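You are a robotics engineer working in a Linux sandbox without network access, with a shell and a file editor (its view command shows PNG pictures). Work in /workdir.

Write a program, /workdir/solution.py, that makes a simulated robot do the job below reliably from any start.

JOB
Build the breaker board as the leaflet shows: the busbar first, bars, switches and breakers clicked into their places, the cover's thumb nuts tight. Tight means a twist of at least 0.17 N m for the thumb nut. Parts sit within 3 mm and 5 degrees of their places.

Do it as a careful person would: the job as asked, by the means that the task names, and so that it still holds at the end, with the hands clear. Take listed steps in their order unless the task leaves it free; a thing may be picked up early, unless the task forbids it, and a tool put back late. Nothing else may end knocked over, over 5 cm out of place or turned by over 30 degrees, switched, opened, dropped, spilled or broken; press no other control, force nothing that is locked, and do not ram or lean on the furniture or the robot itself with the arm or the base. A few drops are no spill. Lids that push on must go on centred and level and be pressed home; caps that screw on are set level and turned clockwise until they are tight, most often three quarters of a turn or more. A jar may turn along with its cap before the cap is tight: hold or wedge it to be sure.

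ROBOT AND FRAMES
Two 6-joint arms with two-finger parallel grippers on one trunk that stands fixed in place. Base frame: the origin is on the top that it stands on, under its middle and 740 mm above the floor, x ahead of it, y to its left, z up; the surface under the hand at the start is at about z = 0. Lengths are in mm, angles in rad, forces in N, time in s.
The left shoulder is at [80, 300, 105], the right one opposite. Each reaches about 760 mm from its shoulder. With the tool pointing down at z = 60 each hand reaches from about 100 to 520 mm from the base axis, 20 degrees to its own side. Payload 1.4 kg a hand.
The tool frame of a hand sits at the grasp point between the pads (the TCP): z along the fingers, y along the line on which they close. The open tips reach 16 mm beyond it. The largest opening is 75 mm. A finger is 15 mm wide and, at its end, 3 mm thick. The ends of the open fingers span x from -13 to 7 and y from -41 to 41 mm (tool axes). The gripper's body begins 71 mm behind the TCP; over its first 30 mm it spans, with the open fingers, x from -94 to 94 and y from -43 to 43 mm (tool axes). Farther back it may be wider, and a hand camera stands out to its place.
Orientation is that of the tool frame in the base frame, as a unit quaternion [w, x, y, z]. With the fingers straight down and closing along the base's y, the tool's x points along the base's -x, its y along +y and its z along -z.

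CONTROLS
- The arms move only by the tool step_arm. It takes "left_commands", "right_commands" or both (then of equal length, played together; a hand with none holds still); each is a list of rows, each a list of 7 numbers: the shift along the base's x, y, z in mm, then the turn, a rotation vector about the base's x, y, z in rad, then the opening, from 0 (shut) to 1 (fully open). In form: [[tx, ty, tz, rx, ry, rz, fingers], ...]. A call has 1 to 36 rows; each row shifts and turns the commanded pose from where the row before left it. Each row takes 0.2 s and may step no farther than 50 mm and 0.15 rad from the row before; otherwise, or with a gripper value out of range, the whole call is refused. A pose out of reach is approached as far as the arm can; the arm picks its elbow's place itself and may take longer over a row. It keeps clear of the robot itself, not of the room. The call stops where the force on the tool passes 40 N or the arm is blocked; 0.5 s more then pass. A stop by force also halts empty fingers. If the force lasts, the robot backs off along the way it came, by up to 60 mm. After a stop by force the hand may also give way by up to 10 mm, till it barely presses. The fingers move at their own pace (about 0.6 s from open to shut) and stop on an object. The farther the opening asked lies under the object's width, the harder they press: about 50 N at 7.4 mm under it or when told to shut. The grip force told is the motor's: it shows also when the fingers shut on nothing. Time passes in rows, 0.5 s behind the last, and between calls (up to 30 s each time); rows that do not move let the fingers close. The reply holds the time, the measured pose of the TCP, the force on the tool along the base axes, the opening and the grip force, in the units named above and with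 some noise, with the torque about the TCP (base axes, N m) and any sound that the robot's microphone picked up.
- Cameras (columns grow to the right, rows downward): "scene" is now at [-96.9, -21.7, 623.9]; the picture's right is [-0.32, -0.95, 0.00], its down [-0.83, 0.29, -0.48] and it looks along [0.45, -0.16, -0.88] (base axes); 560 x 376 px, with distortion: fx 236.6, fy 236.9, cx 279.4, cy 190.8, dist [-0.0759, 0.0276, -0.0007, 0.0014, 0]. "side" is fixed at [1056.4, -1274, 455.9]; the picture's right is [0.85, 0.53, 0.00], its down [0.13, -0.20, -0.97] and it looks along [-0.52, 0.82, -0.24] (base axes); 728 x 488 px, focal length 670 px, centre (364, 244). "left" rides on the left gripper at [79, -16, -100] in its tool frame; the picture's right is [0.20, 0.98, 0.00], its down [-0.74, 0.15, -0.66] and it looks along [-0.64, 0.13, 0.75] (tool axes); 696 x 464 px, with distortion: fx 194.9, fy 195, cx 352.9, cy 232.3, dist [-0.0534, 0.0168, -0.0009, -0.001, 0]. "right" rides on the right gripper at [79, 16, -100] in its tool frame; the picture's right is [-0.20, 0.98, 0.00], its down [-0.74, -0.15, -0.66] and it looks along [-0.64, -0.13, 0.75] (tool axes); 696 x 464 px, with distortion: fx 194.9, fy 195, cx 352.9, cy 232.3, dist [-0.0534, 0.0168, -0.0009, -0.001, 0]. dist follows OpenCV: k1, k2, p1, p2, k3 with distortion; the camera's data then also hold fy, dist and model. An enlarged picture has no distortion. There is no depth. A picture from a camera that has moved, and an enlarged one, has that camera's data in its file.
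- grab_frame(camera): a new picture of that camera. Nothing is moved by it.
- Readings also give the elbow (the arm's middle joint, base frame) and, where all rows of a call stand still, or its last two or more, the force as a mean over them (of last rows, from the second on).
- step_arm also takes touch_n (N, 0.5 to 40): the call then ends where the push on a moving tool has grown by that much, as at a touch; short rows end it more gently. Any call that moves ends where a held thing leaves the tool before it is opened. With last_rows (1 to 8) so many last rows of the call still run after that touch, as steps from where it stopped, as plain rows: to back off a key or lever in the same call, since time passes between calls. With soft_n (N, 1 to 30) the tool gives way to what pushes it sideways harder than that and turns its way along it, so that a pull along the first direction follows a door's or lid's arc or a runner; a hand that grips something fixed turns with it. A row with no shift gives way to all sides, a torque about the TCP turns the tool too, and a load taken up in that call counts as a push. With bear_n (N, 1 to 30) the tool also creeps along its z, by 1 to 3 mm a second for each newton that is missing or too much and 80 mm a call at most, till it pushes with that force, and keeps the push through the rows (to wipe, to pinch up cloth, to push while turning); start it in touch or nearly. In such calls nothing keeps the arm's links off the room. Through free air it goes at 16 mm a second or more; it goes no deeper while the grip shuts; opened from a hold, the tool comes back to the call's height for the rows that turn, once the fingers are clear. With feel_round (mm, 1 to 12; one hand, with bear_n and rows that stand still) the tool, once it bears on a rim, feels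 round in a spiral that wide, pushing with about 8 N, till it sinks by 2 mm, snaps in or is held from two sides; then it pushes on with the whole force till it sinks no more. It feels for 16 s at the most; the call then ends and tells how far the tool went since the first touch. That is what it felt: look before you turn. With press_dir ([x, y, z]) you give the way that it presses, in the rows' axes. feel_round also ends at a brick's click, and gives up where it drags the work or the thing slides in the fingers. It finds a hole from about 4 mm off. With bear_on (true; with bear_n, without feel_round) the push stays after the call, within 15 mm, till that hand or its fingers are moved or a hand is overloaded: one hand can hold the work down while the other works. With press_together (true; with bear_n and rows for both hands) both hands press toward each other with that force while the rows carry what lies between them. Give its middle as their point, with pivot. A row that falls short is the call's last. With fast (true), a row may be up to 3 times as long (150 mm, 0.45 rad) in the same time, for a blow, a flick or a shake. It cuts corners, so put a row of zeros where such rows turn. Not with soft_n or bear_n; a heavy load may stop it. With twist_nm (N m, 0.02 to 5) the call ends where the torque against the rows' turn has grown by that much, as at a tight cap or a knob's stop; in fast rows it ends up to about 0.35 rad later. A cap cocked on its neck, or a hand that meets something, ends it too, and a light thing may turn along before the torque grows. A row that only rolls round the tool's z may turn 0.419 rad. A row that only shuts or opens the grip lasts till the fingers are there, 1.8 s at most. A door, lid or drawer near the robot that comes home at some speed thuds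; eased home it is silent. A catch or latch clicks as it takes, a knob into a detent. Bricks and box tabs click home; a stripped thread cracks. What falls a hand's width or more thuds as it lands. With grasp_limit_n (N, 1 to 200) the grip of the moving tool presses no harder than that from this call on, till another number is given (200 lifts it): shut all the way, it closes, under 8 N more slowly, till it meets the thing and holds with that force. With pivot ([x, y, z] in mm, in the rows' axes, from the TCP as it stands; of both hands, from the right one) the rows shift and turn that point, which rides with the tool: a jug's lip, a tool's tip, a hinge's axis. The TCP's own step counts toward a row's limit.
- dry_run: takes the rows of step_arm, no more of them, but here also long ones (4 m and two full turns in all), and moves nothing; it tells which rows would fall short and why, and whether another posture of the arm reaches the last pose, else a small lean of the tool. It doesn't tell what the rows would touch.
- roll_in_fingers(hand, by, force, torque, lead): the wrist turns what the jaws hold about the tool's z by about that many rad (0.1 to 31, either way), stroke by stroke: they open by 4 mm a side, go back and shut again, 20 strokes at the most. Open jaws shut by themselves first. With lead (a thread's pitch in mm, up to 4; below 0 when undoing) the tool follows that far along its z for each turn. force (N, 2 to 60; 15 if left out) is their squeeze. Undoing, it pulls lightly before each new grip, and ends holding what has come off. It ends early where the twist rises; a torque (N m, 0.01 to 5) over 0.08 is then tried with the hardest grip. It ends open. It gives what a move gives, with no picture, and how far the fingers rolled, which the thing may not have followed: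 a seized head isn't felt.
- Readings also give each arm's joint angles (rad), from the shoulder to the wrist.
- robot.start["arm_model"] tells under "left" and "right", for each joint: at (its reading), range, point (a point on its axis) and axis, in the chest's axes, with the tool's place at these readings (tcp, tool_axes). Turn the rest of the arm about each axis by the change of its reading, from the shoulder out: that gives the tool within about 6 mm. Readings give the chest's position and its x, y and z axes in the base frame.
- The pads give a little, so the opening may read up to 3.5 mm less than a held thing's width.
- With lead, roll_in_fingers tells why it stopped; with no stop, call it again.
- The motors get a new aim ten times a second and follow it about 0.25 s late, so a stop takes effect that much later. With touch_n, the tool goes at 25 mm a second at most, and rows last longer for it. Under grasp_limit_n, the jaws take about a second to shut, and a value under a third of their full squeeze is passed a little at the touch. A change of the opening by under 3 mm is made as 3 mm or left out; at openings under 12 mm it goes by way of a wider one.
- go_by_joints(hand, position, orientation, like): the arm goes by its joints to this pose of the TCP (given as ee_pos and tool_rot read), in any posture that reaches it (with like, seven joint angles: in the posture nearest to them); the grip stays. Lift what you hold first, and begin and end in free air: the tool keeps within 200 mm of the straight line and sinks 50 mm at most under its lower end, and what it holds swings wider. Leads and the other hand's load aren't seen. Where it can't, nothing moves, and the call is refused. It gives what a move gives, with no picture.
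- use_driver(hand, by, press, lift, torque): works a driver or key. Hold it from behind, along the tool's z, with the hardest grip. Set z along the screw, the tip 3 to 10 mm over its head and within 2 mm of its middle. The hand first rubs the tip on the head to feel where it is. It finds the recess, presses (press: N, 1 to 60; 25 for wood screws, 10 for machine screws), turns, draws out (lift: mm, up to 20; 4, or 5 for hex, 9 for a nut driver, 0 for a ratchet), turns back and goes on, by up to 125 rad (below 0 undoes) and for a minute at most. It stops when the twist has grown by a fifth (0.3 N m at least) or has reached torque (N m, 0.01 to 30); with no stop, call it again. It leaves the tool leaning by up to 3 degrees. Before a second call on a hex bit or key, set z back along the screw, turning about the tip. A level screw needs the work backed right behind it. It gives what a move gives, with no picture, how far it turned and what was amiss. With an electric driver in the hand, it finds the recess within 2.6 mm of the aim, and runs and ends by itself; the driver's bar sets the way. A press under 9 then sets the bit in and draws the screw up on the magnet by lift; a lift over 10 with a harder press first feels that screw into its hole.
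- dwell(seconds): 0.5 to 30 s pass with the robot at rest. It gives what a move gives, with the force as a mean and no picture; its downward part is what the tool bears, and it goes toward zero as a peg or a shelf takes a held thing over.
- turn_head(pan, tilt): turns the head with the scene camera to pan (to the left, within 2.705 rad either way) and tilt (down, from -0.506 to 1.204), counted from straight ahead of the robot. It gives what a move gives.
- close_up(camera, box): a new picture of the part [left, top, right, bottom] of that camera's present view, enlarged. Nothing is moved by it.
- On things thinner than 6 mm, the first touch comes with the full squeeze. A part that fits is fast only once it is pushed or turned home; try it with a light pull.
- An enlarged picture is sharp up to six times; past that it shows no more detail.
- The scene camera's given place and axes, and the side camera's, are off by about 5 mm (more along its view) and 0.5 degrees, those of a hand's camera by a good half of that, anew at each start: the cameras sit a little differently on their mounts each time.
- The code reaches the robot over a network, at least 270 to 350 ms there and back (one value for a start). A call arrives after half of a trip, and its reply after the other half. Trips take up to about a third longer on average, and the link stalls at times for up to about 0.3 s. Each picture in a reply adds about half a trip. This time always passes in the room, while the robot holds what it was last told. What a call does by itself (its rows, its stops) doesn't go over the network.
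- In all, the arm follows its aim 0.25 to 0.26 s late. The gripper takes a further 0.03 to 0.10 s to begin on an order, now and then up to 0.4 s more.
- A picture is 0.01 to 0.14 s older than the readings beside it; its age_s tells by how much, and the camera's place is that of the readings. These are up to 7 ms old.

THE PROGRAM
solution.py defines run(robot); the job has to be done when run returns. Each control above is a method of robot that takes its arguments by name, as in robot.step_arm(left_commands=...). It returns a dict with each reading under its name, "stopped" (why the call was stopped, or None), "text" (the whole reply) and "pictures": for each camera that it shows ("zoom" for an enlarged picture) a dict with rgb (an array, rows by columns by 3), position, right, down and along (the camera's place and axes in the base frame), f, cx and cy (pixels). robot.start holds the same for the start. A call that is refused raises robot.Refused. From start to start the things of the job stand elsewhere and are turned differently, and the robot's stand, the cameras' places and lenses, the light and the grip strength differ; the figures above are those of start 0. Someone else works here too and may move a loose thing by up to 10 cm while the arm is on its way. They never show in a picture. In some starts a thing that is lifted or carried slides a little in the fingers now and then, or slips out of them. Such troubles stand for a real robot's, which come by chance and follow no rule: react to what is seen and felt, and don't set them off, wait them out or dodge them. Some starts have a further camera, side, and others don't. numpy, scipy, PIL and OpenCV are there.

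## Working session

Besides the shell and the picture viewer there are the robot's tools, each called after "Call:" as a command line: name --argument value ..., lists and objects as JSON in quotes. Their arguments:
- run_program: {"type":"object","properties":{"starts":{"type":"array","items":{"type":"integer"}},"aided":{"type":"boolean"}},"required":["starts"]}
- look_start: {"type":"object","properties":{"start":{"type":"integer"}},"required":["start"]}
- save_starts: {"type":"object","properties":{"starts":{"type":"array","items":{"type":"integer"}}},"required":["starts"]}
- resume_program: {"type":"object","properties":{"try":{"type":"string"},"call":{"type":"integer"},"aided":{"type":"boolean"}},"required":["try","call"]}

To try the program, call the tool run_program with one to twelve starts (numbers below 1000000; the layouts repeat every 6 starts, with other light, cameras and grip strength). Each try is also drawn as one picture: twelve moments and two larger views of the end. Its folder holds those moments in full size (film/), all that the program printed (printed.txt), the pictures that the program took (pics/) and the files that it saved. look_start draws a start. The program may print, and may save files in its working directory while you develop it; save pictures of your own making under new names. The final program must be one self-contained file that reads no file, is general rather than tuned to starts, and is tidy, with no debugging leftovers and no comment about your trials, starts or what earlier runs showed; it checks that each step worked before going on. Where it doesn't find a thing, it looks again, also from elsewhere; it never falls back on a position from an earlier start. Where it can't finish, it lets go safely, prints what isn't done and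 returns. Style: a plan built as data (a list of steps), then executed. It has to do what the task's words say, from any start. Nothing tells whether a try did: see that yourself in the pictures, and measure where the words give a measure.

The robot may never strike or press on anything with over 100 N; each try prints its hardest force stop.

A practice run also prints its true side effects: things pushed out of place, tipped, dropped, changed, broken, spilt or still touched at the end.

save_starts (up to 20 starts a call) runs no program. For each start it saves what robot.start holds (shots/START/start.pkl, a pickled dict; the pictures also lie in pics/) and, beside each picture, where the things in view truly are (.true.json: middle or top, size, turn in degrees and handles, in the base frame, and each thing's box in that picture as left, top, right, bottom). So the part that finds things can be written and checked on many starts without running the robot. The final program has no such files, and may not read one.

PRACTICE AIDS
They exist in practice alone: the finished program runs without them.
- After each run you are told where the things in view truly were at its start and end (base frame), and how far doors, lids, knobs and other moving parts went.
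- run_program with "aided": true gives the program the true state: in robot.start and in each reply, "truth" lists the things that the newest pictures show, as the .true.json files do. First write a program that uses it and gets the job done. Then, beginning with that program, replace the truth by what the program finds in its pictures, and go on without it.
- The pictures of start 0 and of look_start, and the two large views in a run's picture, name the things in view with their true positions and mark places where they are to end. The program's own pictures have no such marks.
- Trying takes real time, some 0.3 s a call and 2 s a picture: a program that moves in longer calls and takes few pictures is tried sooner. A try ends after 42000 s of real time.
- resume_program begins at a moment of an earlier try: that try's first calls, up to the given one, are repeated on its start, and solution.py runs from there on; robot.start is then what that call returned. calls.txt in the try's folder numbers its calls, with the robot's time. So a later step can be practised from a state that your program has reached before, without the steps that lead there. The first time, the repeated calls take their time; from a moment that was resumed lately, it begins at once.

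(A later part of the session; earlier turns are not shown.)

```bash
cd /workdir; cat src/cc_kinds.py
```

```text
# ---------------------------------------------------------------- kinds of things and ways to hold them

UP = vec(0, 0, 1)
FINGERS_DOWN = np.diag([-1.0, 1.0, -1.0])
ON_SIDE, UPSIDE_DOWN = turn(math.pi / 2, 0, 0), turn(math.pi, 0, 0)
TOPPLE = 0.25                                       # how far a small part may be tipped when it is let go, rad


class Grasp:
    """The tool's pose in a thing's frame, from the place of the fingertips and three angles in degrees.

    The tilt is about the line on which the jaws close; a lean sets the jaws askew to the faces.
    All are given for the thing turned as in 'lying'.
    """

    def __init__(self, tip, width, yaw, tilt, lean, cost, lying=np.eye(4)):
        yaw_, tilt_, lean_ = np.radians((yaw, tilt, lean))
        R = rot((0, 0, yaw_)) @ rot((lean_, 0, 0)) @ rot((0, -tilt_, 0)) @ FINGERS_DOWN
        self.T = inv(lying) @ pose(R, tip) @ shift(0, 0, -FINGERTIP)
        self.width, self.lean, self.cost = width, lean_, cost

    def suits(self, T):
        """Whether the hand stays above the table with the thing at the pose T."""
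        tool = T @ self.T
        return height_of(fingers_shape(round(self.width)), tool) > 0.5 and height_of(palm_shape('right'), tool) > 6


def grasps(tips, width, tilts, yaws=(0,), leans=(0,), cost=0.0, lying=np.eye(4)):
    """All combinations; the first tilt is the best one."""
    return [Grasp(tip, width, yaw, tilt, lean, cost + abs(tilt - tilts[0]) / 4 + abs(lean) / 2, lying)
            for tip in tips for yaw in yaws for tilt in tilts for lean in leans]


Sign = collections.namedtuple('Sign', 'colour middle size')


class Kind:
    """A kind of thing.

    signs: patches of a telling colour; the first serves when it stands upright, the last when it has fallen over.
    least: the least scores of a true match, as the head and as a hand sees it.
    folds: how many turns about its z leave it the same.
    fitting: the grasps with which it can be put into its place; moving: more that serve to shift it or stand it up.
    falls: the quarter turns about its x and y after which it can lie on the table.
    period: the distance at which a pattern on it repeats along x.
    pushing: where the fingertips go to press it home when it stands in its place.
    """

    def __init__(self, name, shape, signs, least, folds=1, fitting=(), moving=(), falls=(), period=0.0, pushing=None):
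        self.name, self.shape, self.signs, self.folds = name, shape, signs, folds
        self.least_afar, self.least_near = least
        self.period, self.pushing = period, pushing
        self.fitting, self.moving = fitting, [*fitting, *moving]
        self.twins = [turn(0, 0, k * math.tau / folds) for k in range(folds)]
        self.rests = [np.eye(4)] + [self.on_table(turn(x * math.pi / 2, y * math.pi / 2, 0)) for x, y in falls]

    def on_table(self, T):
        return moved(T, -np.r_[apply(T, self.shape.middle)[:2], height_of(self.shape, T)])

    def landings(self, rest):
        """The poses from which it settles into a rest; a low thing leaves the hand no room to roll it all the way."""
        angles = (TOPPLE, -TOPPLE) if self.shape.high[2] < 25 else ()
        return [rest] + [self.on_table(turn(angle, 0, 0) @ rest) for angle in angles]

    def levelled(self, T):
        """The pose nearest to T in which it rests on the table."""
        rest = max((rest @ twin for rest in self.rests for twin in self.twins), key=lambda R: R[2, :3] @ T[2, :3])
        frame = T @ inv(rest)
        return flat_pose(*frame[:2, 3], yaw_of(frame)) @ rest


def module_kind(name, colour, slots):
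    half, tilts = slots * PITCH / 2 - 0.3, (6, 0, 13, 20, 28, -8, 36, 44)
    top = Sign(PAINT['red'], (0, -8, 71), 9) if colour == 'black' else Sign(PAINT[colour], (0, 0, 60), 14)
    off_neighbour = lambda tilt: max(-1.5, 9.5 - half + 16 * math.tan(math.radians(tilt)))
    fitting = [Grasp((off_neighbour(tilt), 0, 50), 44.8, 0, tilt, 0, abs(tilt - 4) / 4)
               for tilt in (4, -3, 10, 15, 20, 28) if off_neighbour(tilt) < 5.5]
    moving = grasps([(0, 0, 46)], 2 * half, tilts + (52, -44), (90, -90), cost=1)
    moving += grasps([(0, 0, 30)], 2 * half, (80, 92, 68, -80, -92), (90, -90), cost=6)
    for yaw, way in ((0, 1), (180, -1)):
        moving += grasps([(-1.5 * way, 0, 50)], 44.8, tilts, (yaw,), cost=0.5)
        moving += grasps([(2.5 * way, 0, 55)], 44.8, (58, 62, 75, 88, 100, 112), (yaw,), cost=6)
        moving += grasps([(-2.5 * way, 0, 57)], 44.8, (-53, -47, -70, -82, -94), (yaw,), cost=6)
        for side in (1, -1):
            moving += grasps([(23 * side, 35 * way, -2.5)], 46, (4, 14, 26, 38), (90 * way,), cost=8,
                             lying=turn(0, side * math.pi / 2, 0))
    return Kind(name, module_shape(colour, slots), [top, Sign(WHITE, (0, 0, 24), 26)], (0.45, 0.2), 1, fitting, moving,
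                [(0, 1), (0, -1), (1, 0), (-1, 0)], pushing=Grasp((0, 0, 46), 58, 0, 4, 0, 0))


def bar_kind(name, colour, seen_as):
    """Lying on its side, it is stood up by the ends of its brass."""
    tilts = (12, 6, 18, 24, 30, 0, 36, 42)
    moving = grasps([(-3, 0, 5), (-26, 0, 5), (22, 0, 5)], 12, tilts, cost=1)
    moving += grasps([(-3, 0, 7), (-26, 0, 7)], 12, tilts, leans=(-12, 12, -22, 22), cost=2)
    moving += grasps([(-3, -10, -2), (-24, -10, -2)], 19.5, tilts, (0, 180), cost=6, lying=ON_SIDE)
    moving += grasps([(0, -18.3, -2.4)], 68.4, (40,), (90,), lying=ON_SIDE)
    moving += grasps([(0, -16.8, -1.9)], 68.4, (-30,), (-90,), lying=ON_SIDE)
    return Kind(name, bar_shape(colour), [Sign(seen_as, (0, 0, 7), 18)], (0.06, 0.2), 2,
                grasps([(-3, 0, 5)], 12, tilts[:4]), moving, [(1, 0)], SCREW_PITCH, Grasp((0, 0, 19), 0, 0, 10, 0, 0))


def busbar_kind():
    """Lying on its side, it is stood up by its two middle teeth."""
    tilts = (10, 4, 16, 22, 28, 34, 40)
    moving = grasps([(-3, 0, 4), (-45, 0, 4), (40, 0, 4)], 7, tilts, cost=1)
    moving += grasps([(-3, 0, 6), (-45, 0, 6)], 7, tilts, leans=(-12, 12), cost=2)
    moving += grasps([(-9, -10, -0.3), (-45, -10, -0.3)], 19.5, tilts[:5], (0, 180), cost=6, lying=ON_SIDE)
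    moving += grasps([(0, -18.2, -0.4)], 62, (40,), (90,), lying=ON_SIDE)
    moving += grasps([(0, -17.9, -0.6)], 62, (-29,), (-90,), lying=ON_SIDE)
    return Kind('busbar', busbar_shape(), [Sign((150, 80, 45), (0, 0, 10), 35)], (0.2, 0.2), 2,
                grasps([(-3, 0, 4)], 7, tilts[:4]), moving, [(1, 0)], PITCH)


def cover_kind():
    tilts = (18, 24, 30, 36, 42, 48, 54, 60)
    return Kind('cover', cover_shape(), [Sign(WHITE, (0, 0, 50), 65)], (0.5, 0.33), 1,
                grasps([(-3, -47.5, 67.5)], 14, tilts[:3]),
                grasps([(-3, -47.5, 68)], 14, tilts, cost=1) + grasps([(-24, -47.5, 68)], 14, tilts, cost=4)
                + grasps([(3, -47.5, 68)], 14, tilts, (180,), cost=1))


def nut_kind():
    tilts = (4, 10, 16, 22, 28, 34, 40)
    moving = grasps([(0, -11, -3)], NUT_WIDTH, (*tilts, 44, -33), (90, -90), cost=6, lying=ON_SIDE)
    moving += grasps([(0, 0, -13)], NUT_WIDTH, (*tilts, -32), cost=6, lying=UPSIDE_DOWN, yaws=(90, -90))
    return Kind('thumb nut', nut_shape(), [Sign((40, 42, 48), (0, 0, 11), 9)], (0.52, 0.38), 12,
                grasps([(0, 0, 6)], NUT_WIDTH, tilts), moving, [(1, 0), (2, 0)])


KINDS = {kind.name: kind for kind in [
    Kind('leaflet', leaflet_shape(), [Sign(WHITE, (0, -55, 80), 100)], (0.35, 0.2)),
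    Kind('board', board_shape(), [Sign((135, 135, 135), (0, 0, 12), 60)], (0.25, 0.18)),
    cover_kind(), module_kind('orange safety switch', 'orange', 2), module_kind('black main switch', 'black', 2),
    *(module_kind(colour + ' breaker', colour, 1) for colour in ('red', 'yellow', 'blue', 'green')),
    busbar_kind(), bar_kind('blue neutral bar', 'blue', (40, 75, 140)),
    bar_kind('green earth bar', 'green', (45, 105, 62)), nut_kind()]}
```

```bash
cd /workdir && cat src/f_world.py src/g_plan.py
```

```text
# ---------------------------------------------------------------- what stands where

WORK_AREA = ((-50, -650), (900, 350))
TABLE_SAMPLES = table_grid((100, -500), (600, 200), 10).reshape(-1, 3)
HEAD_POSES = [(-0.3, 1.05), (-0.7, 0.95), (0.2, 0.95)]
MAP_CELL = 10


class Thing:
    """A rigid thing, where it is thought to be, and how surely."""

    def __init__(self, kind, T, shifts, turns):
        self.kind, self.shape = kind, kind.shape
        self.in_hand, self.shifted, self.hemmed_in, self.on_board = None, False, False, False
        self.rest_at(T, shifts, turns)

    def rest_at(self, T, shifts, turns):
        """It rests at this pose, give or take so many mm and degrees along the table."""
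        self.T, self.cov = T, doubt((shifts, shifts, min(shifts, 0.3)), (min(turns, 0.2), min(turns, 0.2), turns))

    def upright(self):
        return self.T[2, 2] > 0.8

    def corners(self, margin=0.0):
        spans = zip(self.shape.low - margin, self.shape.high + margin)
        return apply(self.T, list(itertools.product(*spans)))

    def regions(self, margin):
        """What to enlarge to see it well: all of a small thing, both ends of a long one."""
        if self.shape.high[0] < 50:
            return [self.corners(margin)]
        spans = list(zip(self.shape.low - margin, self.shape.high + margin))[1:]
        return [apply(self.T, list(itertools.product((end - 25, end + 25), *spans))) for end in (-75, 75)]


class World:
    """The things on the table and the two arms."""

    def __init__(self, robot, wanted):
        self.robot = robot
        self.arms = [Arm(robot, side) for side in ('right', 'left')]
        self.arms[0].home[0] -= 1.1 * self.arms[0].chain.axes[0][2]     # it rests swung out of the head's view
        self.stand = stand_shape()
        self.wanted = collections.Counter(wanted)   # the loose things by kind
        self.board, self.fixed, self.loose = None, [], []
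        self.built = []                             # the names and places of the parts that are built in
        self.handled = None                         # the kind that was taken last, and so may have fallen
        self.head, self.elbow_room = None, None     # where the head's camera is, and a map of the free table
        self.blanks = []                            # the poses of things that were not found or reached there
        self.mishaps = []                           # the sides and tool poses of moves that went wrong

    def bodies(self, *leave_out):
        return [(self.stand, np.eye(4))] + [(t.shape, t.T) for t in self.fixed + self.loose if t not in leave_out]

    def hiding(self, *things):
        """All that may stand between a camera and these things."""
        return self.bodies(*things) + [body for arm in self.arms for body in arm.bodies()]

    def handiest(self, tool):
        return max(self.arms, key=lambda arm: arm.room(tool))

    def missing(self):
        return self.wanted - collections.Counter(t.kind.name for t in self.loose)

    def build_in(self, thing, place, merge):
        """A part has reached its place on the board; a merged one becomes part of the board's shape."""
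        self.loose.remove(thing)
        self.wanted[thing.kind.name] -= 1
        self.built.append((thing.kind.name, place))
        if merge:
            self.board.shape = Shape(self.board.shape.solids + [s.shifted(place) for s in thing.shape.solids], 3.0)
        else:
            thing.rest_at(self.board.T @ shift(*place), 0.5, 0.3)
            self.fixed.append(thing)

    # ---- looking over the table

    def head_view(self, pan, tilt):
        self.robot.turn_head(pan=pan, tilt=tilt)
        view = panorama(self.robot, 'scene')
        view.even_out(TABLE_SAMPLES)
        return view

    def find_fixed(self, view):
        """The leaflet and the board. The board's pose as the head sees it defines the frame of all else."""
        for kind in (KINDS['leaflet'], KINDS['board']):
            if not any(t.kind is kind for t in self.fixed):
                fits = spot(view, kind, kind.rests[0], WORK_AREA, self.hiding())
                log('find', kind.name, [round(f.score, 2) for f in fits])  #DBG
                if fits and fits[0].score > kind.least_afar:
                    self.fixed.append(Thing(kind, kind.levelled(fits[0].T), 0.02, 0.01))
        self.board = next((t for t in self.fixed if t.kind.name == 'board'), None)

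    def find_loose(self, view):
        """First what stands upright, then what may have fallen over."""
        for fallen, kind in itertools.product((False, True), KINDS.values()):
            while self.missing()[kind.name] and (fallen or kind is not self.handled):
                rests = kind.rests if fallen else kind.rests[:1]
                fits = [f for rest in rests for f in spot(view, kind, rest, WORK_AREA, self.hiding())]
                log('find', kind.name, [(round(f.score, 2), f.T[:2, 3].round().tolist(), f.T[2, :3].round().tolist()) for f in best_first(fits)[:3]])  #DBG
                fits = [f for f in fits if f.score > kind.least_afar and self.may_stand(kind, f.T[:3, 3])]
                if not fits:
                    break
                T = max(fits, key=self.credit).T
                self.loose.append(Thing(kind, kind.levelled(T), 4, 1.5 if kind.folds < 3 else 12))

    def distance_out(self, points):
        """How far out from the nearer arm's foot these points lie."""
        return np.min([np.linalg.norm((points - arm.chain.points[0])[..., :2], axis=-1) for arm in self.arms], axis=0)

    def may_stand(self, kind, point):
        """Whether a part could be at this point: off the robot's own feet, and about within its reach."""
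        return self.stand.distance(point[None])[0] > 8 and self.distance_out(point) < 700 + kind.shape.radius

    def credit(self, fit):
        """A match counts for less where a hand has looked or reached for the like in vain."""
        alike = (np.linalg.norm(gap(fit.T, T)[0]) < 25 and fit.T[:3, 2] @ T[:3, 2] > 0.5 for T in self.blanks)
        return fit.score * 0.5 ** sum(alike)

    def map_table(self, view):
        """Notes how far each place is from the table's edges and from things that are no part of the job."""
        self.head, places = view.T[:3, 3], table_grid(*WORK_AREA, MAP_CELL)
        hidden = ~in_sight(places.reshape(-1, 3), self.head, self.bodies())
        known = cv2.dilate(hidden.reshape(places.shape[:2]).astype(np.uint8), np.ones((3, 3)))
        free = np.pad(cv2.medianBlur((bare_table(view, places) | known).astype(np.uint8), 3), 1)
        self.elbow_room = MAP_CELL * cv2.distanceTransform(free, cv2.DIST_L2, 3)[1:-1, 1:-1]

    def open_table(self, from_edges, from_things, *leave_out):
        """Points of the table within reach that are so far from its edges and from the things on it."""
        places = table_grid(*WORK_AREA, MAP_CELL)[::3, ::3][self.elbow_room[::3, ::3] > from_edges]
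        room = np.min([shape.distance(apply(inv(T), places + z * UP))
                       for shape, T in self.bodies(*leave_out) for z in (8, 60)], axis=0)
        return places[(room > from_things) & (self.distance_out(places) < 620)]

    def shun(self, point):
        """Nothing more is to be put down round this point."""
        apart = np.linalg.norm(table_grid(*WORK_AREA, MAP_CELL) - point, axis=2)
        self.elbow_room = np.minimum(self.elbow_room, apart - 40)

    def survey(self):
        """Finds everything anew; what stays missing is sought with the head turned elsewhere."""
        self.loose = [thing for thing in self.loose if thing.on_board]
        for head in HEAD_POSES:
            view = self.head_view(*head)
            self.find_fixed(view)
            self.find_loose(view)
            if head is HEAD_POSES[0]:
                self.map_table(view)
            if len(self.fixed) > 1 and not self.missing():
                return

    # ---- measuring with the hands' cameras

    def find_mount(self, arm):
        """Measures where the hand's camera sits, by the open fingers in its picture."""
        fingers, T = fingers_shape(arm.opening, 1.0), arm.tool()
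        views = arm.snap(apply(T, [(0, -40, 20), (0, 40, 20), (0, 0, -35)]), most=3.5)
        cov = doubt(3.5, 0.05) + doubt(0, 0.25, views[0].T[:3, 3] - T[:3, 3])
        starts = [T] + search(views[0], fingers, [T], cov, 16)
        rough = [fit_pose(views[:1], fingers, T, cov, start=S, reaches=(12, 8, 5, 3)) for S in starts]
        fit = best_first(fit_pose(views[1:], fingers, T, cov, start=f.T, reaches=(8, 5, 3)) for f in rough)[0]
        if fit.score > 0.3:
            arm.mount = inv(fit.T) @ views[0].T
        log('mount', arm.side, round(fit.score, 2), arm.mount[:3, 3])  #DBG
        return fit.score > 0.3

    def match(self, views, thing, cov, guesses=()):
        """Fits a thing near its expected pose; where that is unsure, several matches are weighed."""
        shape, others, wide = thing.shape, self.hiding(thing), views[0]
        far = np.linalg.norm(apply(thing.T, shape.middle) - wide.T[:3, 3])
        blur = math.sqrt(np.trace(cov[:3, :3])) / far
        fit_in = lambda some, start, *reaches: fit_pose(some, shape, thing.T, cov, others, start, reaches, 600)
        starts = [thing.T, *guesses]
        if blur * wide.focal[0] > 3:
            radius = int(2.5 * blur * wide.focal[0])
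            aside = vec(1.2 * blur * far, 0, 0)
            ring = [moved(thing.T, rot(UP * k * math.pi / 4) @ aside) for k in range(8) if radius > 40]
            slid = search(wide, shape, starts + ring, cov, min(40, radius), others, 6 if ring else 3)
            fits = best_first(fit_in([wide], T, 10, 6, 3) for T in starts + slid)
            starts = [thing.T] + [f.T for f in fits[:2]]
            for view in views[1:2] if shape.radius < 70 else ():
                starts += search(view, shape, [thing.T], cov, min(70, int(2.5 * blur * view.focal[0])), others, 2)
            fits = best_first(fit_in(views, T, 10, 6, 4, 3) for T in distinct(starts))
            if fits and thing.kind.period:
                starts = [fits[0].T @ shift(k * thing.kind.period, 0, 0) for k in (-2, -1, 1, 2)]
                fits += best_first(fit_in(views, T, 7, 4, 3) for T in starts)
            if len(fits) > 1:
                misses = [np.concatenate(gap(thing.T, f.T)) for f in fits]
                doubts = 4 * discord(wide, shape, [f.T for f in fits], others)
                doubts += [miss @ np.linalg.solve(cov, miss) / 120 for miss in misses]
                fits = [fits[np.argmax(np.exp(-doubts) * [f.score for f in fits])]]
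        else:
            fits = best_first(fit_in([wide], T, 5, 3) for T in starts)
            fits = best_first(fit_in(views, f.T, 7, 4, 3) for f in fits[:1])
        log('   match', thing.kind.name, [(round(f.score, 2), f.count) for f in fits[:1]], fits and d6(thing.T, fits[0].T))  #DBG
        return fits[0] if fits and fits[0].score > thing.kind.least_near else None

    def sight(self, arm, views, thing):
        """Finds a resting thing in the hand's pictures, and corrects both its pose and the arm's errors."""
        H = arm.influence(thing.T[:3, 3])
        prior = H @ arm.spread @ H.T + thing.cov
        fit = self.match(views, thing, prior)
        if fit is None:
            return None
        loose, sharp = np.linalg.inv(prior), np.linalg.inv(fit.cov)
        temper = np.linalg.inv(np.eye(6) + (sharp - loose) @ doubt(0.12, 0.08))
        after = np.linalg.inv(loose + temper @ (sharp - loose))
        offset = after @ temper @ sharp @ np.concatenate(gap(thing.T, fit.T))
        if offset @ loose @ offset > 60 and thing in self.loose:
            log('   surprise', round(offset @ loose @ offset))  #DBG
            return None
        gain = arm.spread @ H.T @ loose
        arm.errors -= gain @ offset
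        arm.spread -= gain @ (prior - after) @ gain.T
        own = thing.cov @ loose @ offset
        thing.T = moved(thing.T, own[:3], own[3:])
        if arm.held:
            arm.held.T = arm.tool() @ arm.held.in_hand
        for view in views:
            view.T = arm.tool() @ arm.mount
        return fit

    def sight_held(self, arm, views, slip, guesses=()):
        """Measures how the held thing sits between the fingers; it may have slid by about 2 * slip mm."""
        thing, T = arm.held, arm.tool()
        axes = np.kron(np.eye(2), T[:3, :3])
        pivot = T[:3, :3].T @ (apply(T, (0, 0, 10)) - thing.T[:3, 3])
        cov = axes @ doubt((2 * slip, 0.7, 2 * slip), (1.0, 3 * slip, 1.0), pivot) @ axes.T
        fit = self.match(views, thing, cov, guesses)
        if fit:
            thing.T, thing.in_hand = fit.T, inv(T) @ fit.T
        return fit


# ---------------------------------------------------------------- finding grasps, free places and ways

APPROACH = 45.0
JAW_PLAY, TIGHT_PLAY = 16.0, 7.0
JOINT_STEP = vec(0.05, 0.05, 0.07, 0.1, 0.1, 0.1)   # how finely a way is checked, rad


def nearness(shape, T, bodies, enough):
    """The distance from a posed shape to the bodies and to the table, up to 'enough'."""
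    for other, at in bodies:
        enough = separation(shape, T, other, at, enough)
    return enough


def shortfall(value, least, ample):
    """A cost that grows from 0 to 4 as a margin shrinks from ample to the least that will do."""
    return math.inf if value < least else 4 * max(0.0, (ample - value) / (ample - least))


def bulk_room(world, arm, q):
    """How near the forearm and the wrist come to anything at the angles q."""
    middles, radii = arm.bulk(q)
    low = (middles[:, 2] - radii).min()
    return min(low, *((shape.distance(apply(inv(T), middles)) - radii).min()
                      for shape, T in world.bodies(arm.held) if apply(T, shape.middle)[2] + shape.radius > low - 30))


def posture_cost(world, arm, q, tool):
    """How near a posture comes to the other arm at rest, to tall things, and to poses where something went wrong."""
    other = next(a for a in world.arms if a is not arm)
    apart = np.linalg.norm(arm.skeleton(q)[:, None] - other.skeleton(other.home), axis=2).min()
    misses = [gap(tool, T) for side, T in world.mishaps if side == arm.side]
    failures = sum(np.linalg.norm(d) < 30 and np.linalg.norm(w) < 0.3 for d, w in misses)
    cost = shortfall(apart, 165, 200) + shortfall(bulk_room(world, arm, q), 8, 22)
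    return cost + (3 * failures if failures < 2 else math.inf)


def pick_cost(world, arm, thing, T, grasp):
    """How awkward it is to take the thing, or to leave it, at the pose T with this grasp."""
    tool = T @ grasp.T
    q = arm.angles(tool) if grasp.suits(T) else None
    cost = shortfall(arm.chain.room(q), 0.03, 0.15)
    if cost == math.inf:
        return cost
    back = tool @ shift(0, 0, -APPROACH)
    cost += shortfall(arm.room(back, q), 0.02, 0.06)
    cost += posture_cost(world, arm, q, tool)
    if cost == math.inf:
        return cost
    others, palm = world.bodies(thing), palm_shape(arm.side)
    fingers = fingers_shape(round(grasp.width + JAW_PLAY))
    for at in (tool, back):
        cost += shortfall(nearness(fingers, at, others, 8), 2.5, 8)
        cost += shortfall(nearness(palm, at, others + [(thing.shape, T)], min(20, height_of(palm, at))), 6, 20)
    skin = apply(T, thing.shape.skin[::len(thing.shape.skin) // 30 + 1])
    return cost + shortfall(in_sight(skin, (back @ arm.mount)[:3, 3], others).mean(), 0.3, 0.85)


def seat_cost(world, arm, thing, tool, width, approach):
    """How awkward it is to work at this pose of the tool, and to come to it from so far away."""
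    q, above = arm.angles(tool), moved(tool, approach)
    cost = shortfall(arm.chain.room(q), 0.06, 0.25)
    if cost < math.inf:
        cost += shortfall(arm.room(above, q), 0.03, 0.1)
    if cost < math.inf:
        others = world.bodies(thing)
        cost += shortfall(nearness(palm_shape(arm.side), tool, others, 18), 6, 18)
        cost += shortfall(nearness(fingers_shape(round(width + 8)), tool, others, 0.5), 0, 0.5)
    return cost


Option = collections.namedtuple('Option', 'cost arm grasp start end')


def cheapest(options):
    return min((o for o in options if o.cost < math.inf), key=lambda o: o.cost, default=None)


def fittings(world, thing, seat, approach):
    """The arms and grasps with which a thing can be put into its place, the best first."""
    found = []
    for arm, grasp in itertools.product(world.arms, thing.kind.fitting):
        ends = [seat @ twin for twin in thing.kind.twins]
        found.append(cheapest(Option(grasp.cost + seat_cost(world, arm, thing, end @ grasp.T, grasp.width, approach),
                                     arm, grasp, None, end) for end in ends))
    return sorted(filter(None, found), key=lambda o: o.cost)


def taking(world, thing, T, option):
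    """The option with the best of the thing's like poses at T to start from."""
    return cheapest(option._replace(cost=option.cost + pick_cost(world, option.arm, thing, T @ twin, option.grasp),
                                    start=T @ twin) for twin in thing.kind.twins)


def direct_move(world, thing, options):
    best = None
    for option in options:
        if best is None or option.cost < best.cost:
            best = cheapest(filter(None, [best, taking(world, thing, thing.T, option)]))
    return best


def free_places(world, thing):
    """Points of the table with room for the thing, in the head's sight and well off its pole, the nearest first."""
    places = world.open_table(np.linalg.norm(thing.shape.high[:2]) + 10, thing.shape.high[:2].min() + 30, thing)
    places = places[in_sight(places + 8 * UP, world.head, world.bodies(thing)) & (np.linalg.norm(places, axis=1) > 145)]
    for other in world.loose:
        if other.hemmed_in and other is not thing:
            places = places[np.linalg.norm(places - other.T[:3, 3], axis=1) > 190]
    return places[np.argsort(np.linalg.norm(places - thing.T[:3, 3], axis=1))]


def best_place(world, thing, holds, rest, next_holds, worst):
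    """The best hold and free place to put a thing into one of its rests, and to take it again from there."""
    best, tried = Option(math.inf, None, None, None, None), 0
    shoulder = (next_holds or holds)[0].arm.chain.points[0]
    for place in free_places(world, thing):
        out = place - shoulder
        if not 190 < np.linalg.norm(out[:2]) < 480:
            continue
        for swing in sorted(np.arange(-6, 7) / 2, key=abs):
            end = flat_pose(*place[:2], math.atan2(out[1], out[0]) + swing) @ rest
            cost = shortfall(nearness(thing.shape, end, world.bodies(thing), 40), 18, 40) + tried / 10
            cost += np.linalg.norm(place - thing.T[:3, 3]) / 150
            cost += 0 if thing.upright() else shortfall(np.linalg.norm(place), 0, 300)
            if cost < math.inf and next_holds:
                resting = thing.kind.levelled(end)
                cost += min(worst, *(2 * pick_cost(world, o.arm, thing, resting, o.grasp) for o in next_holds))
            for hold in holds:
                if cost + hold.cost < best.cost:
                    total = cost + hold.cost + pick_cost(world, hold.arm, thing, end, hold.grasp)
                    total += shortfall(600 - np.linalg.norm((place - hold.arm.chain.points[0])[:2]), 0, 100)
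                    best = min(best, hold._replace(cost=total, end=end), key=lambda o: o.cost)
        tried += 1
        if best.cost < holds[0].cost + tried / 10:
            break
    return cheapest([best])


def setting_down(world, thing, holds, then=()):
    """How to put a thing down: upright for the options 'then', or else lying so that it can be stood up next."""
    kind = thing.kind
    for rest in kind.rests:
        if rest is not kind.rests[0]:
            then = [Option(0, arm, grasp, None, None) for arm in world.arms for grasp in kind.moving
                    if grasp.suits(rest) and any(map(grasp.suits, kind.landings(kind.rests[0])))]
        for landing in kind.landings(rest):
            usable = sorted((hold for hold in holds if hold.grasp.suits(landing)), key=lambda o: o.cost)[:6]
            move = usable and best_place(world, thing, usable, landing, then, math.inf if thing.upright() else 6)
            if move or thing.upright() and then:
                return move or None


def shifting_move(world, thing, then=()):
    """A move that brings the thing to where the options 'then' can take it, or a stage nearer to that."""
    holds = [taking(world, thing, thing.T, Option(grasp.cost, arm, grasp, None, None))
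             for grasp in thing.kind.moving for arm in world.arms]
    return setting_down(world, thing, list(filter(None, holds)), then)


def clearing_move(world, thing):
    """The nearest neighbour of a thing that can be shifted away from it, and the move that does so."""
    thing.hemmed_in = True
    apart = lambda other: np.linalg.norm(gap(other.T, thing.T)[0])
    for other in sorted((t for t in world.loose if t is not thing and apart(t) < 190), key=apart):
        move = shifting_move(world, other)
        if move:
            return move, other
    return None, None


def clearance(world, arm, q, enough=30.0):
    """How near the arm at the angles q, and its load, come to anything."""
    T = arm.tool(q)
    moving = [(fingers_shape(round(arm.grip if arm.held is None else arm.opening)), T), (palm_shape(arm.side), T)]
    if arm.held:
        moving.append((arm.held.shape, T @ arm.held.in_hand))
    others = world.bodies(arm.held) + [body for a in world.arms if a is not arm for body in a.bodies()]
    for shape, at in moving:
        enough = nearness(shape, at, others, min(enough, height_of(shape, at)))
    return min(enough, bulk_room(world, arm, q))


def way_up(arm, q, height):
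    """The joint angles on the way straight up to a height; the tool leans outward where it must."""
    T = arm.tool(q)
    route, lean = [q], 0.0
    count = math.ceil((height - T[2, 3]) / 20)
    for k in range(count):
        while True:
            goal = moved(T, UP * (height - T[2, 3]) * (k + 1) / count, np.cross(UP, arm.inward(T)) * lean)
            q = arm.angles(goal, route[-1])
            if arm.chain.room(q) > min(0.06, arm.chain.room(route[0])):
                break
            lean += 0.035
            if lean > 1.0:
                return None
        route.append(q)
    return route


def way_across(start, end):
    return list(np.linspace(start, end, int(np.abs((end - start) / JOINT_STEP).max()) + 2))


def straightened(route, free):
    """The route with its corners cut wherever the shorter way is free."""
    done, rest = route[:1], route[1:]
    while rest:
        far = next((i for i in range(len(rest) - 1, 0, -1) if all(map(free, way_across(done[-1], rest[i])))), 0)
        done, rest = done + way_across(done[-1], rest[far])[1:], rest[far + 1:]
    return done


def detour(world, arm, end, margins):
    """A way to the angles 'end' through a tight spot: branches grow from both ends at random till two of them meet."""
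    ends, chance = (arm.q, end), np.random.default_rng(0)
    room = min(0.04, *map(arm.chain.room, ends)) - 0.01

    def free(q):
        need = min(20, *(margin - 1 + 3 * np.abs((q - e) / JOINT_STEP).max() for margin, e in zip(margins, ends)))
        return arm.chain.room(q) > room and clearance(world, arm, q, need) >= need

    corners = [*ends, np.r_[arm.q[0], arm.home[1:]]]
    trees = [[[q]] for q in ends]
    for k in range(600):
        aim = chance.uniform(np.min(corners, axis=0) - 0.5, np.max(corners, axis=0) + 0.5)
        for tree in trees[::1 if k % 2 else -1]:
            branch = min(tree, key=lambda branch: np.linalg.norm((branch[-1] - aim) / JOINT_STEP))
            tree.append(branch + list(itertools.takewhile(free, way_across(branch[-1], aim)[1:])))
            aim = tree[-1][-1]
        if np.allclose(trees[0][-1][-1], trees[1][-1][-1]):
            log('   detour', k)  #DBG
            return straightened(trees[0][-1] + trees[1][-1][::-1], free)
    return None


def way_to(world, arm, end):
    """Up, across and down to the joint angles 'end', along the lowest way that keeps clear of everything."""
    margins = [min(22, clearance(world, arm, q)) for q in (arm.q, end)]
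    lowest, ways = min(arm.tool()[2, 3], arm.tool(end)[2, 3]), []
    for height in (0, 70, 95, 120, 145, 170, 200, 230, 260, 300):
        if 0 < height < lowest + 8:
            continue
        up, down = way_up(arm, arm.q, height), way_up(arm, end, height)
        if not (up and down):
            continue
        across = way_across(up[-1], down[-1])
        needs = [(q, min(22, margins[0] + 3 * k, margins[1] + 3 * (len(across) - 1 - k))) for k, q in enumerate(across)]
        needs += [(q, margin - 2) for route, margin in zip((up, down), margins) for q in route[1:-1]]
        spare = min(clearance(world, arm, q, need + 1) - need for q, need in needs)
        ways.append((spare, up[1:-1] + across + down[-2::-1]))
        if spare > -1:
            break
    spare, route = max(ways, key=lambda way: way[0], default=(-math.inf, None))
    log('   travel', arm.side, arm.tool(end)[:3, 3].round(), 'height', height, 'spare', round(spare, 1), 'margins', np.round(margins))  #DBG
    if spare < -6:
        route = detour(world, arm, end, margins) or (route if spare > -12 else None)
    if route is None:
        raise Trouble('there is no free way')
    return route


def lookout(world, points):
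    """The arm and the tool's pose from which a hand's camera sees the most of these points, and which it sees well."""
    outlooks, reaches, rolls = [], ((260, 0), (400, 0.35), (480, 0.55), (560, 0.8)), (0, 1.2, -1.2, 1.9, -1.9)
    for arm, bearing, (radius, tilt), roll in itertools.product(world.arms, np.arange(-6, 7) / 4, reaches, rolls):
        frame = flat_pose(*arm.chain.points[0][:2], bearing)
        tool = frame @ pose(rot((0, -tilt, 0)) @ FINGERS_DOWN @ rot((0, 0, roll)), (radius, 0, 160))
        q = arm.angles(tool)
        if arm.chain.room(q) > 0.05 and posture_cost(world, arm, q, tool) < 4 and clearance(world, arm, q) > 25:
            eye, hand = tool @ arm.mount, [(fingers_shape(round(arm.opening)), tool), (palm_shape(arm.side), tool)]
            ahead = apply(inv(eye), points)
            seen = (np.abs(ahead[:, :2]) < ahead[:, 2:] * (1.4, 0.9)).all(1) & (np.linalg.norm(ahead, axis=1) < 450)
            seen &= in_sight(points, eye[:3, 3], hand) & in_sight(points, eye[:3, 3] * (1, 1, 0.6), world.bodies())
            outlooks.append((arm, tool, seen))
    return max(outlooks, key=lambda outlook: outlook[2].sum())


def travel(world, arm, end):
    if arm.chain.room(end) < 0:
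        raise Trouble('the hand does not reach there')
    for _ in range(2):
        arm.play(arm.lead(way_to(world, arm, end)), rest=3)
        d, w = gap(arm.tool(), arm.tool(end))
        if np.linalg.norm(d) < 25 and np.linalg.norm(w) < 0.12:
            return
    raise Trouble('the arm was stopped on its way')
```

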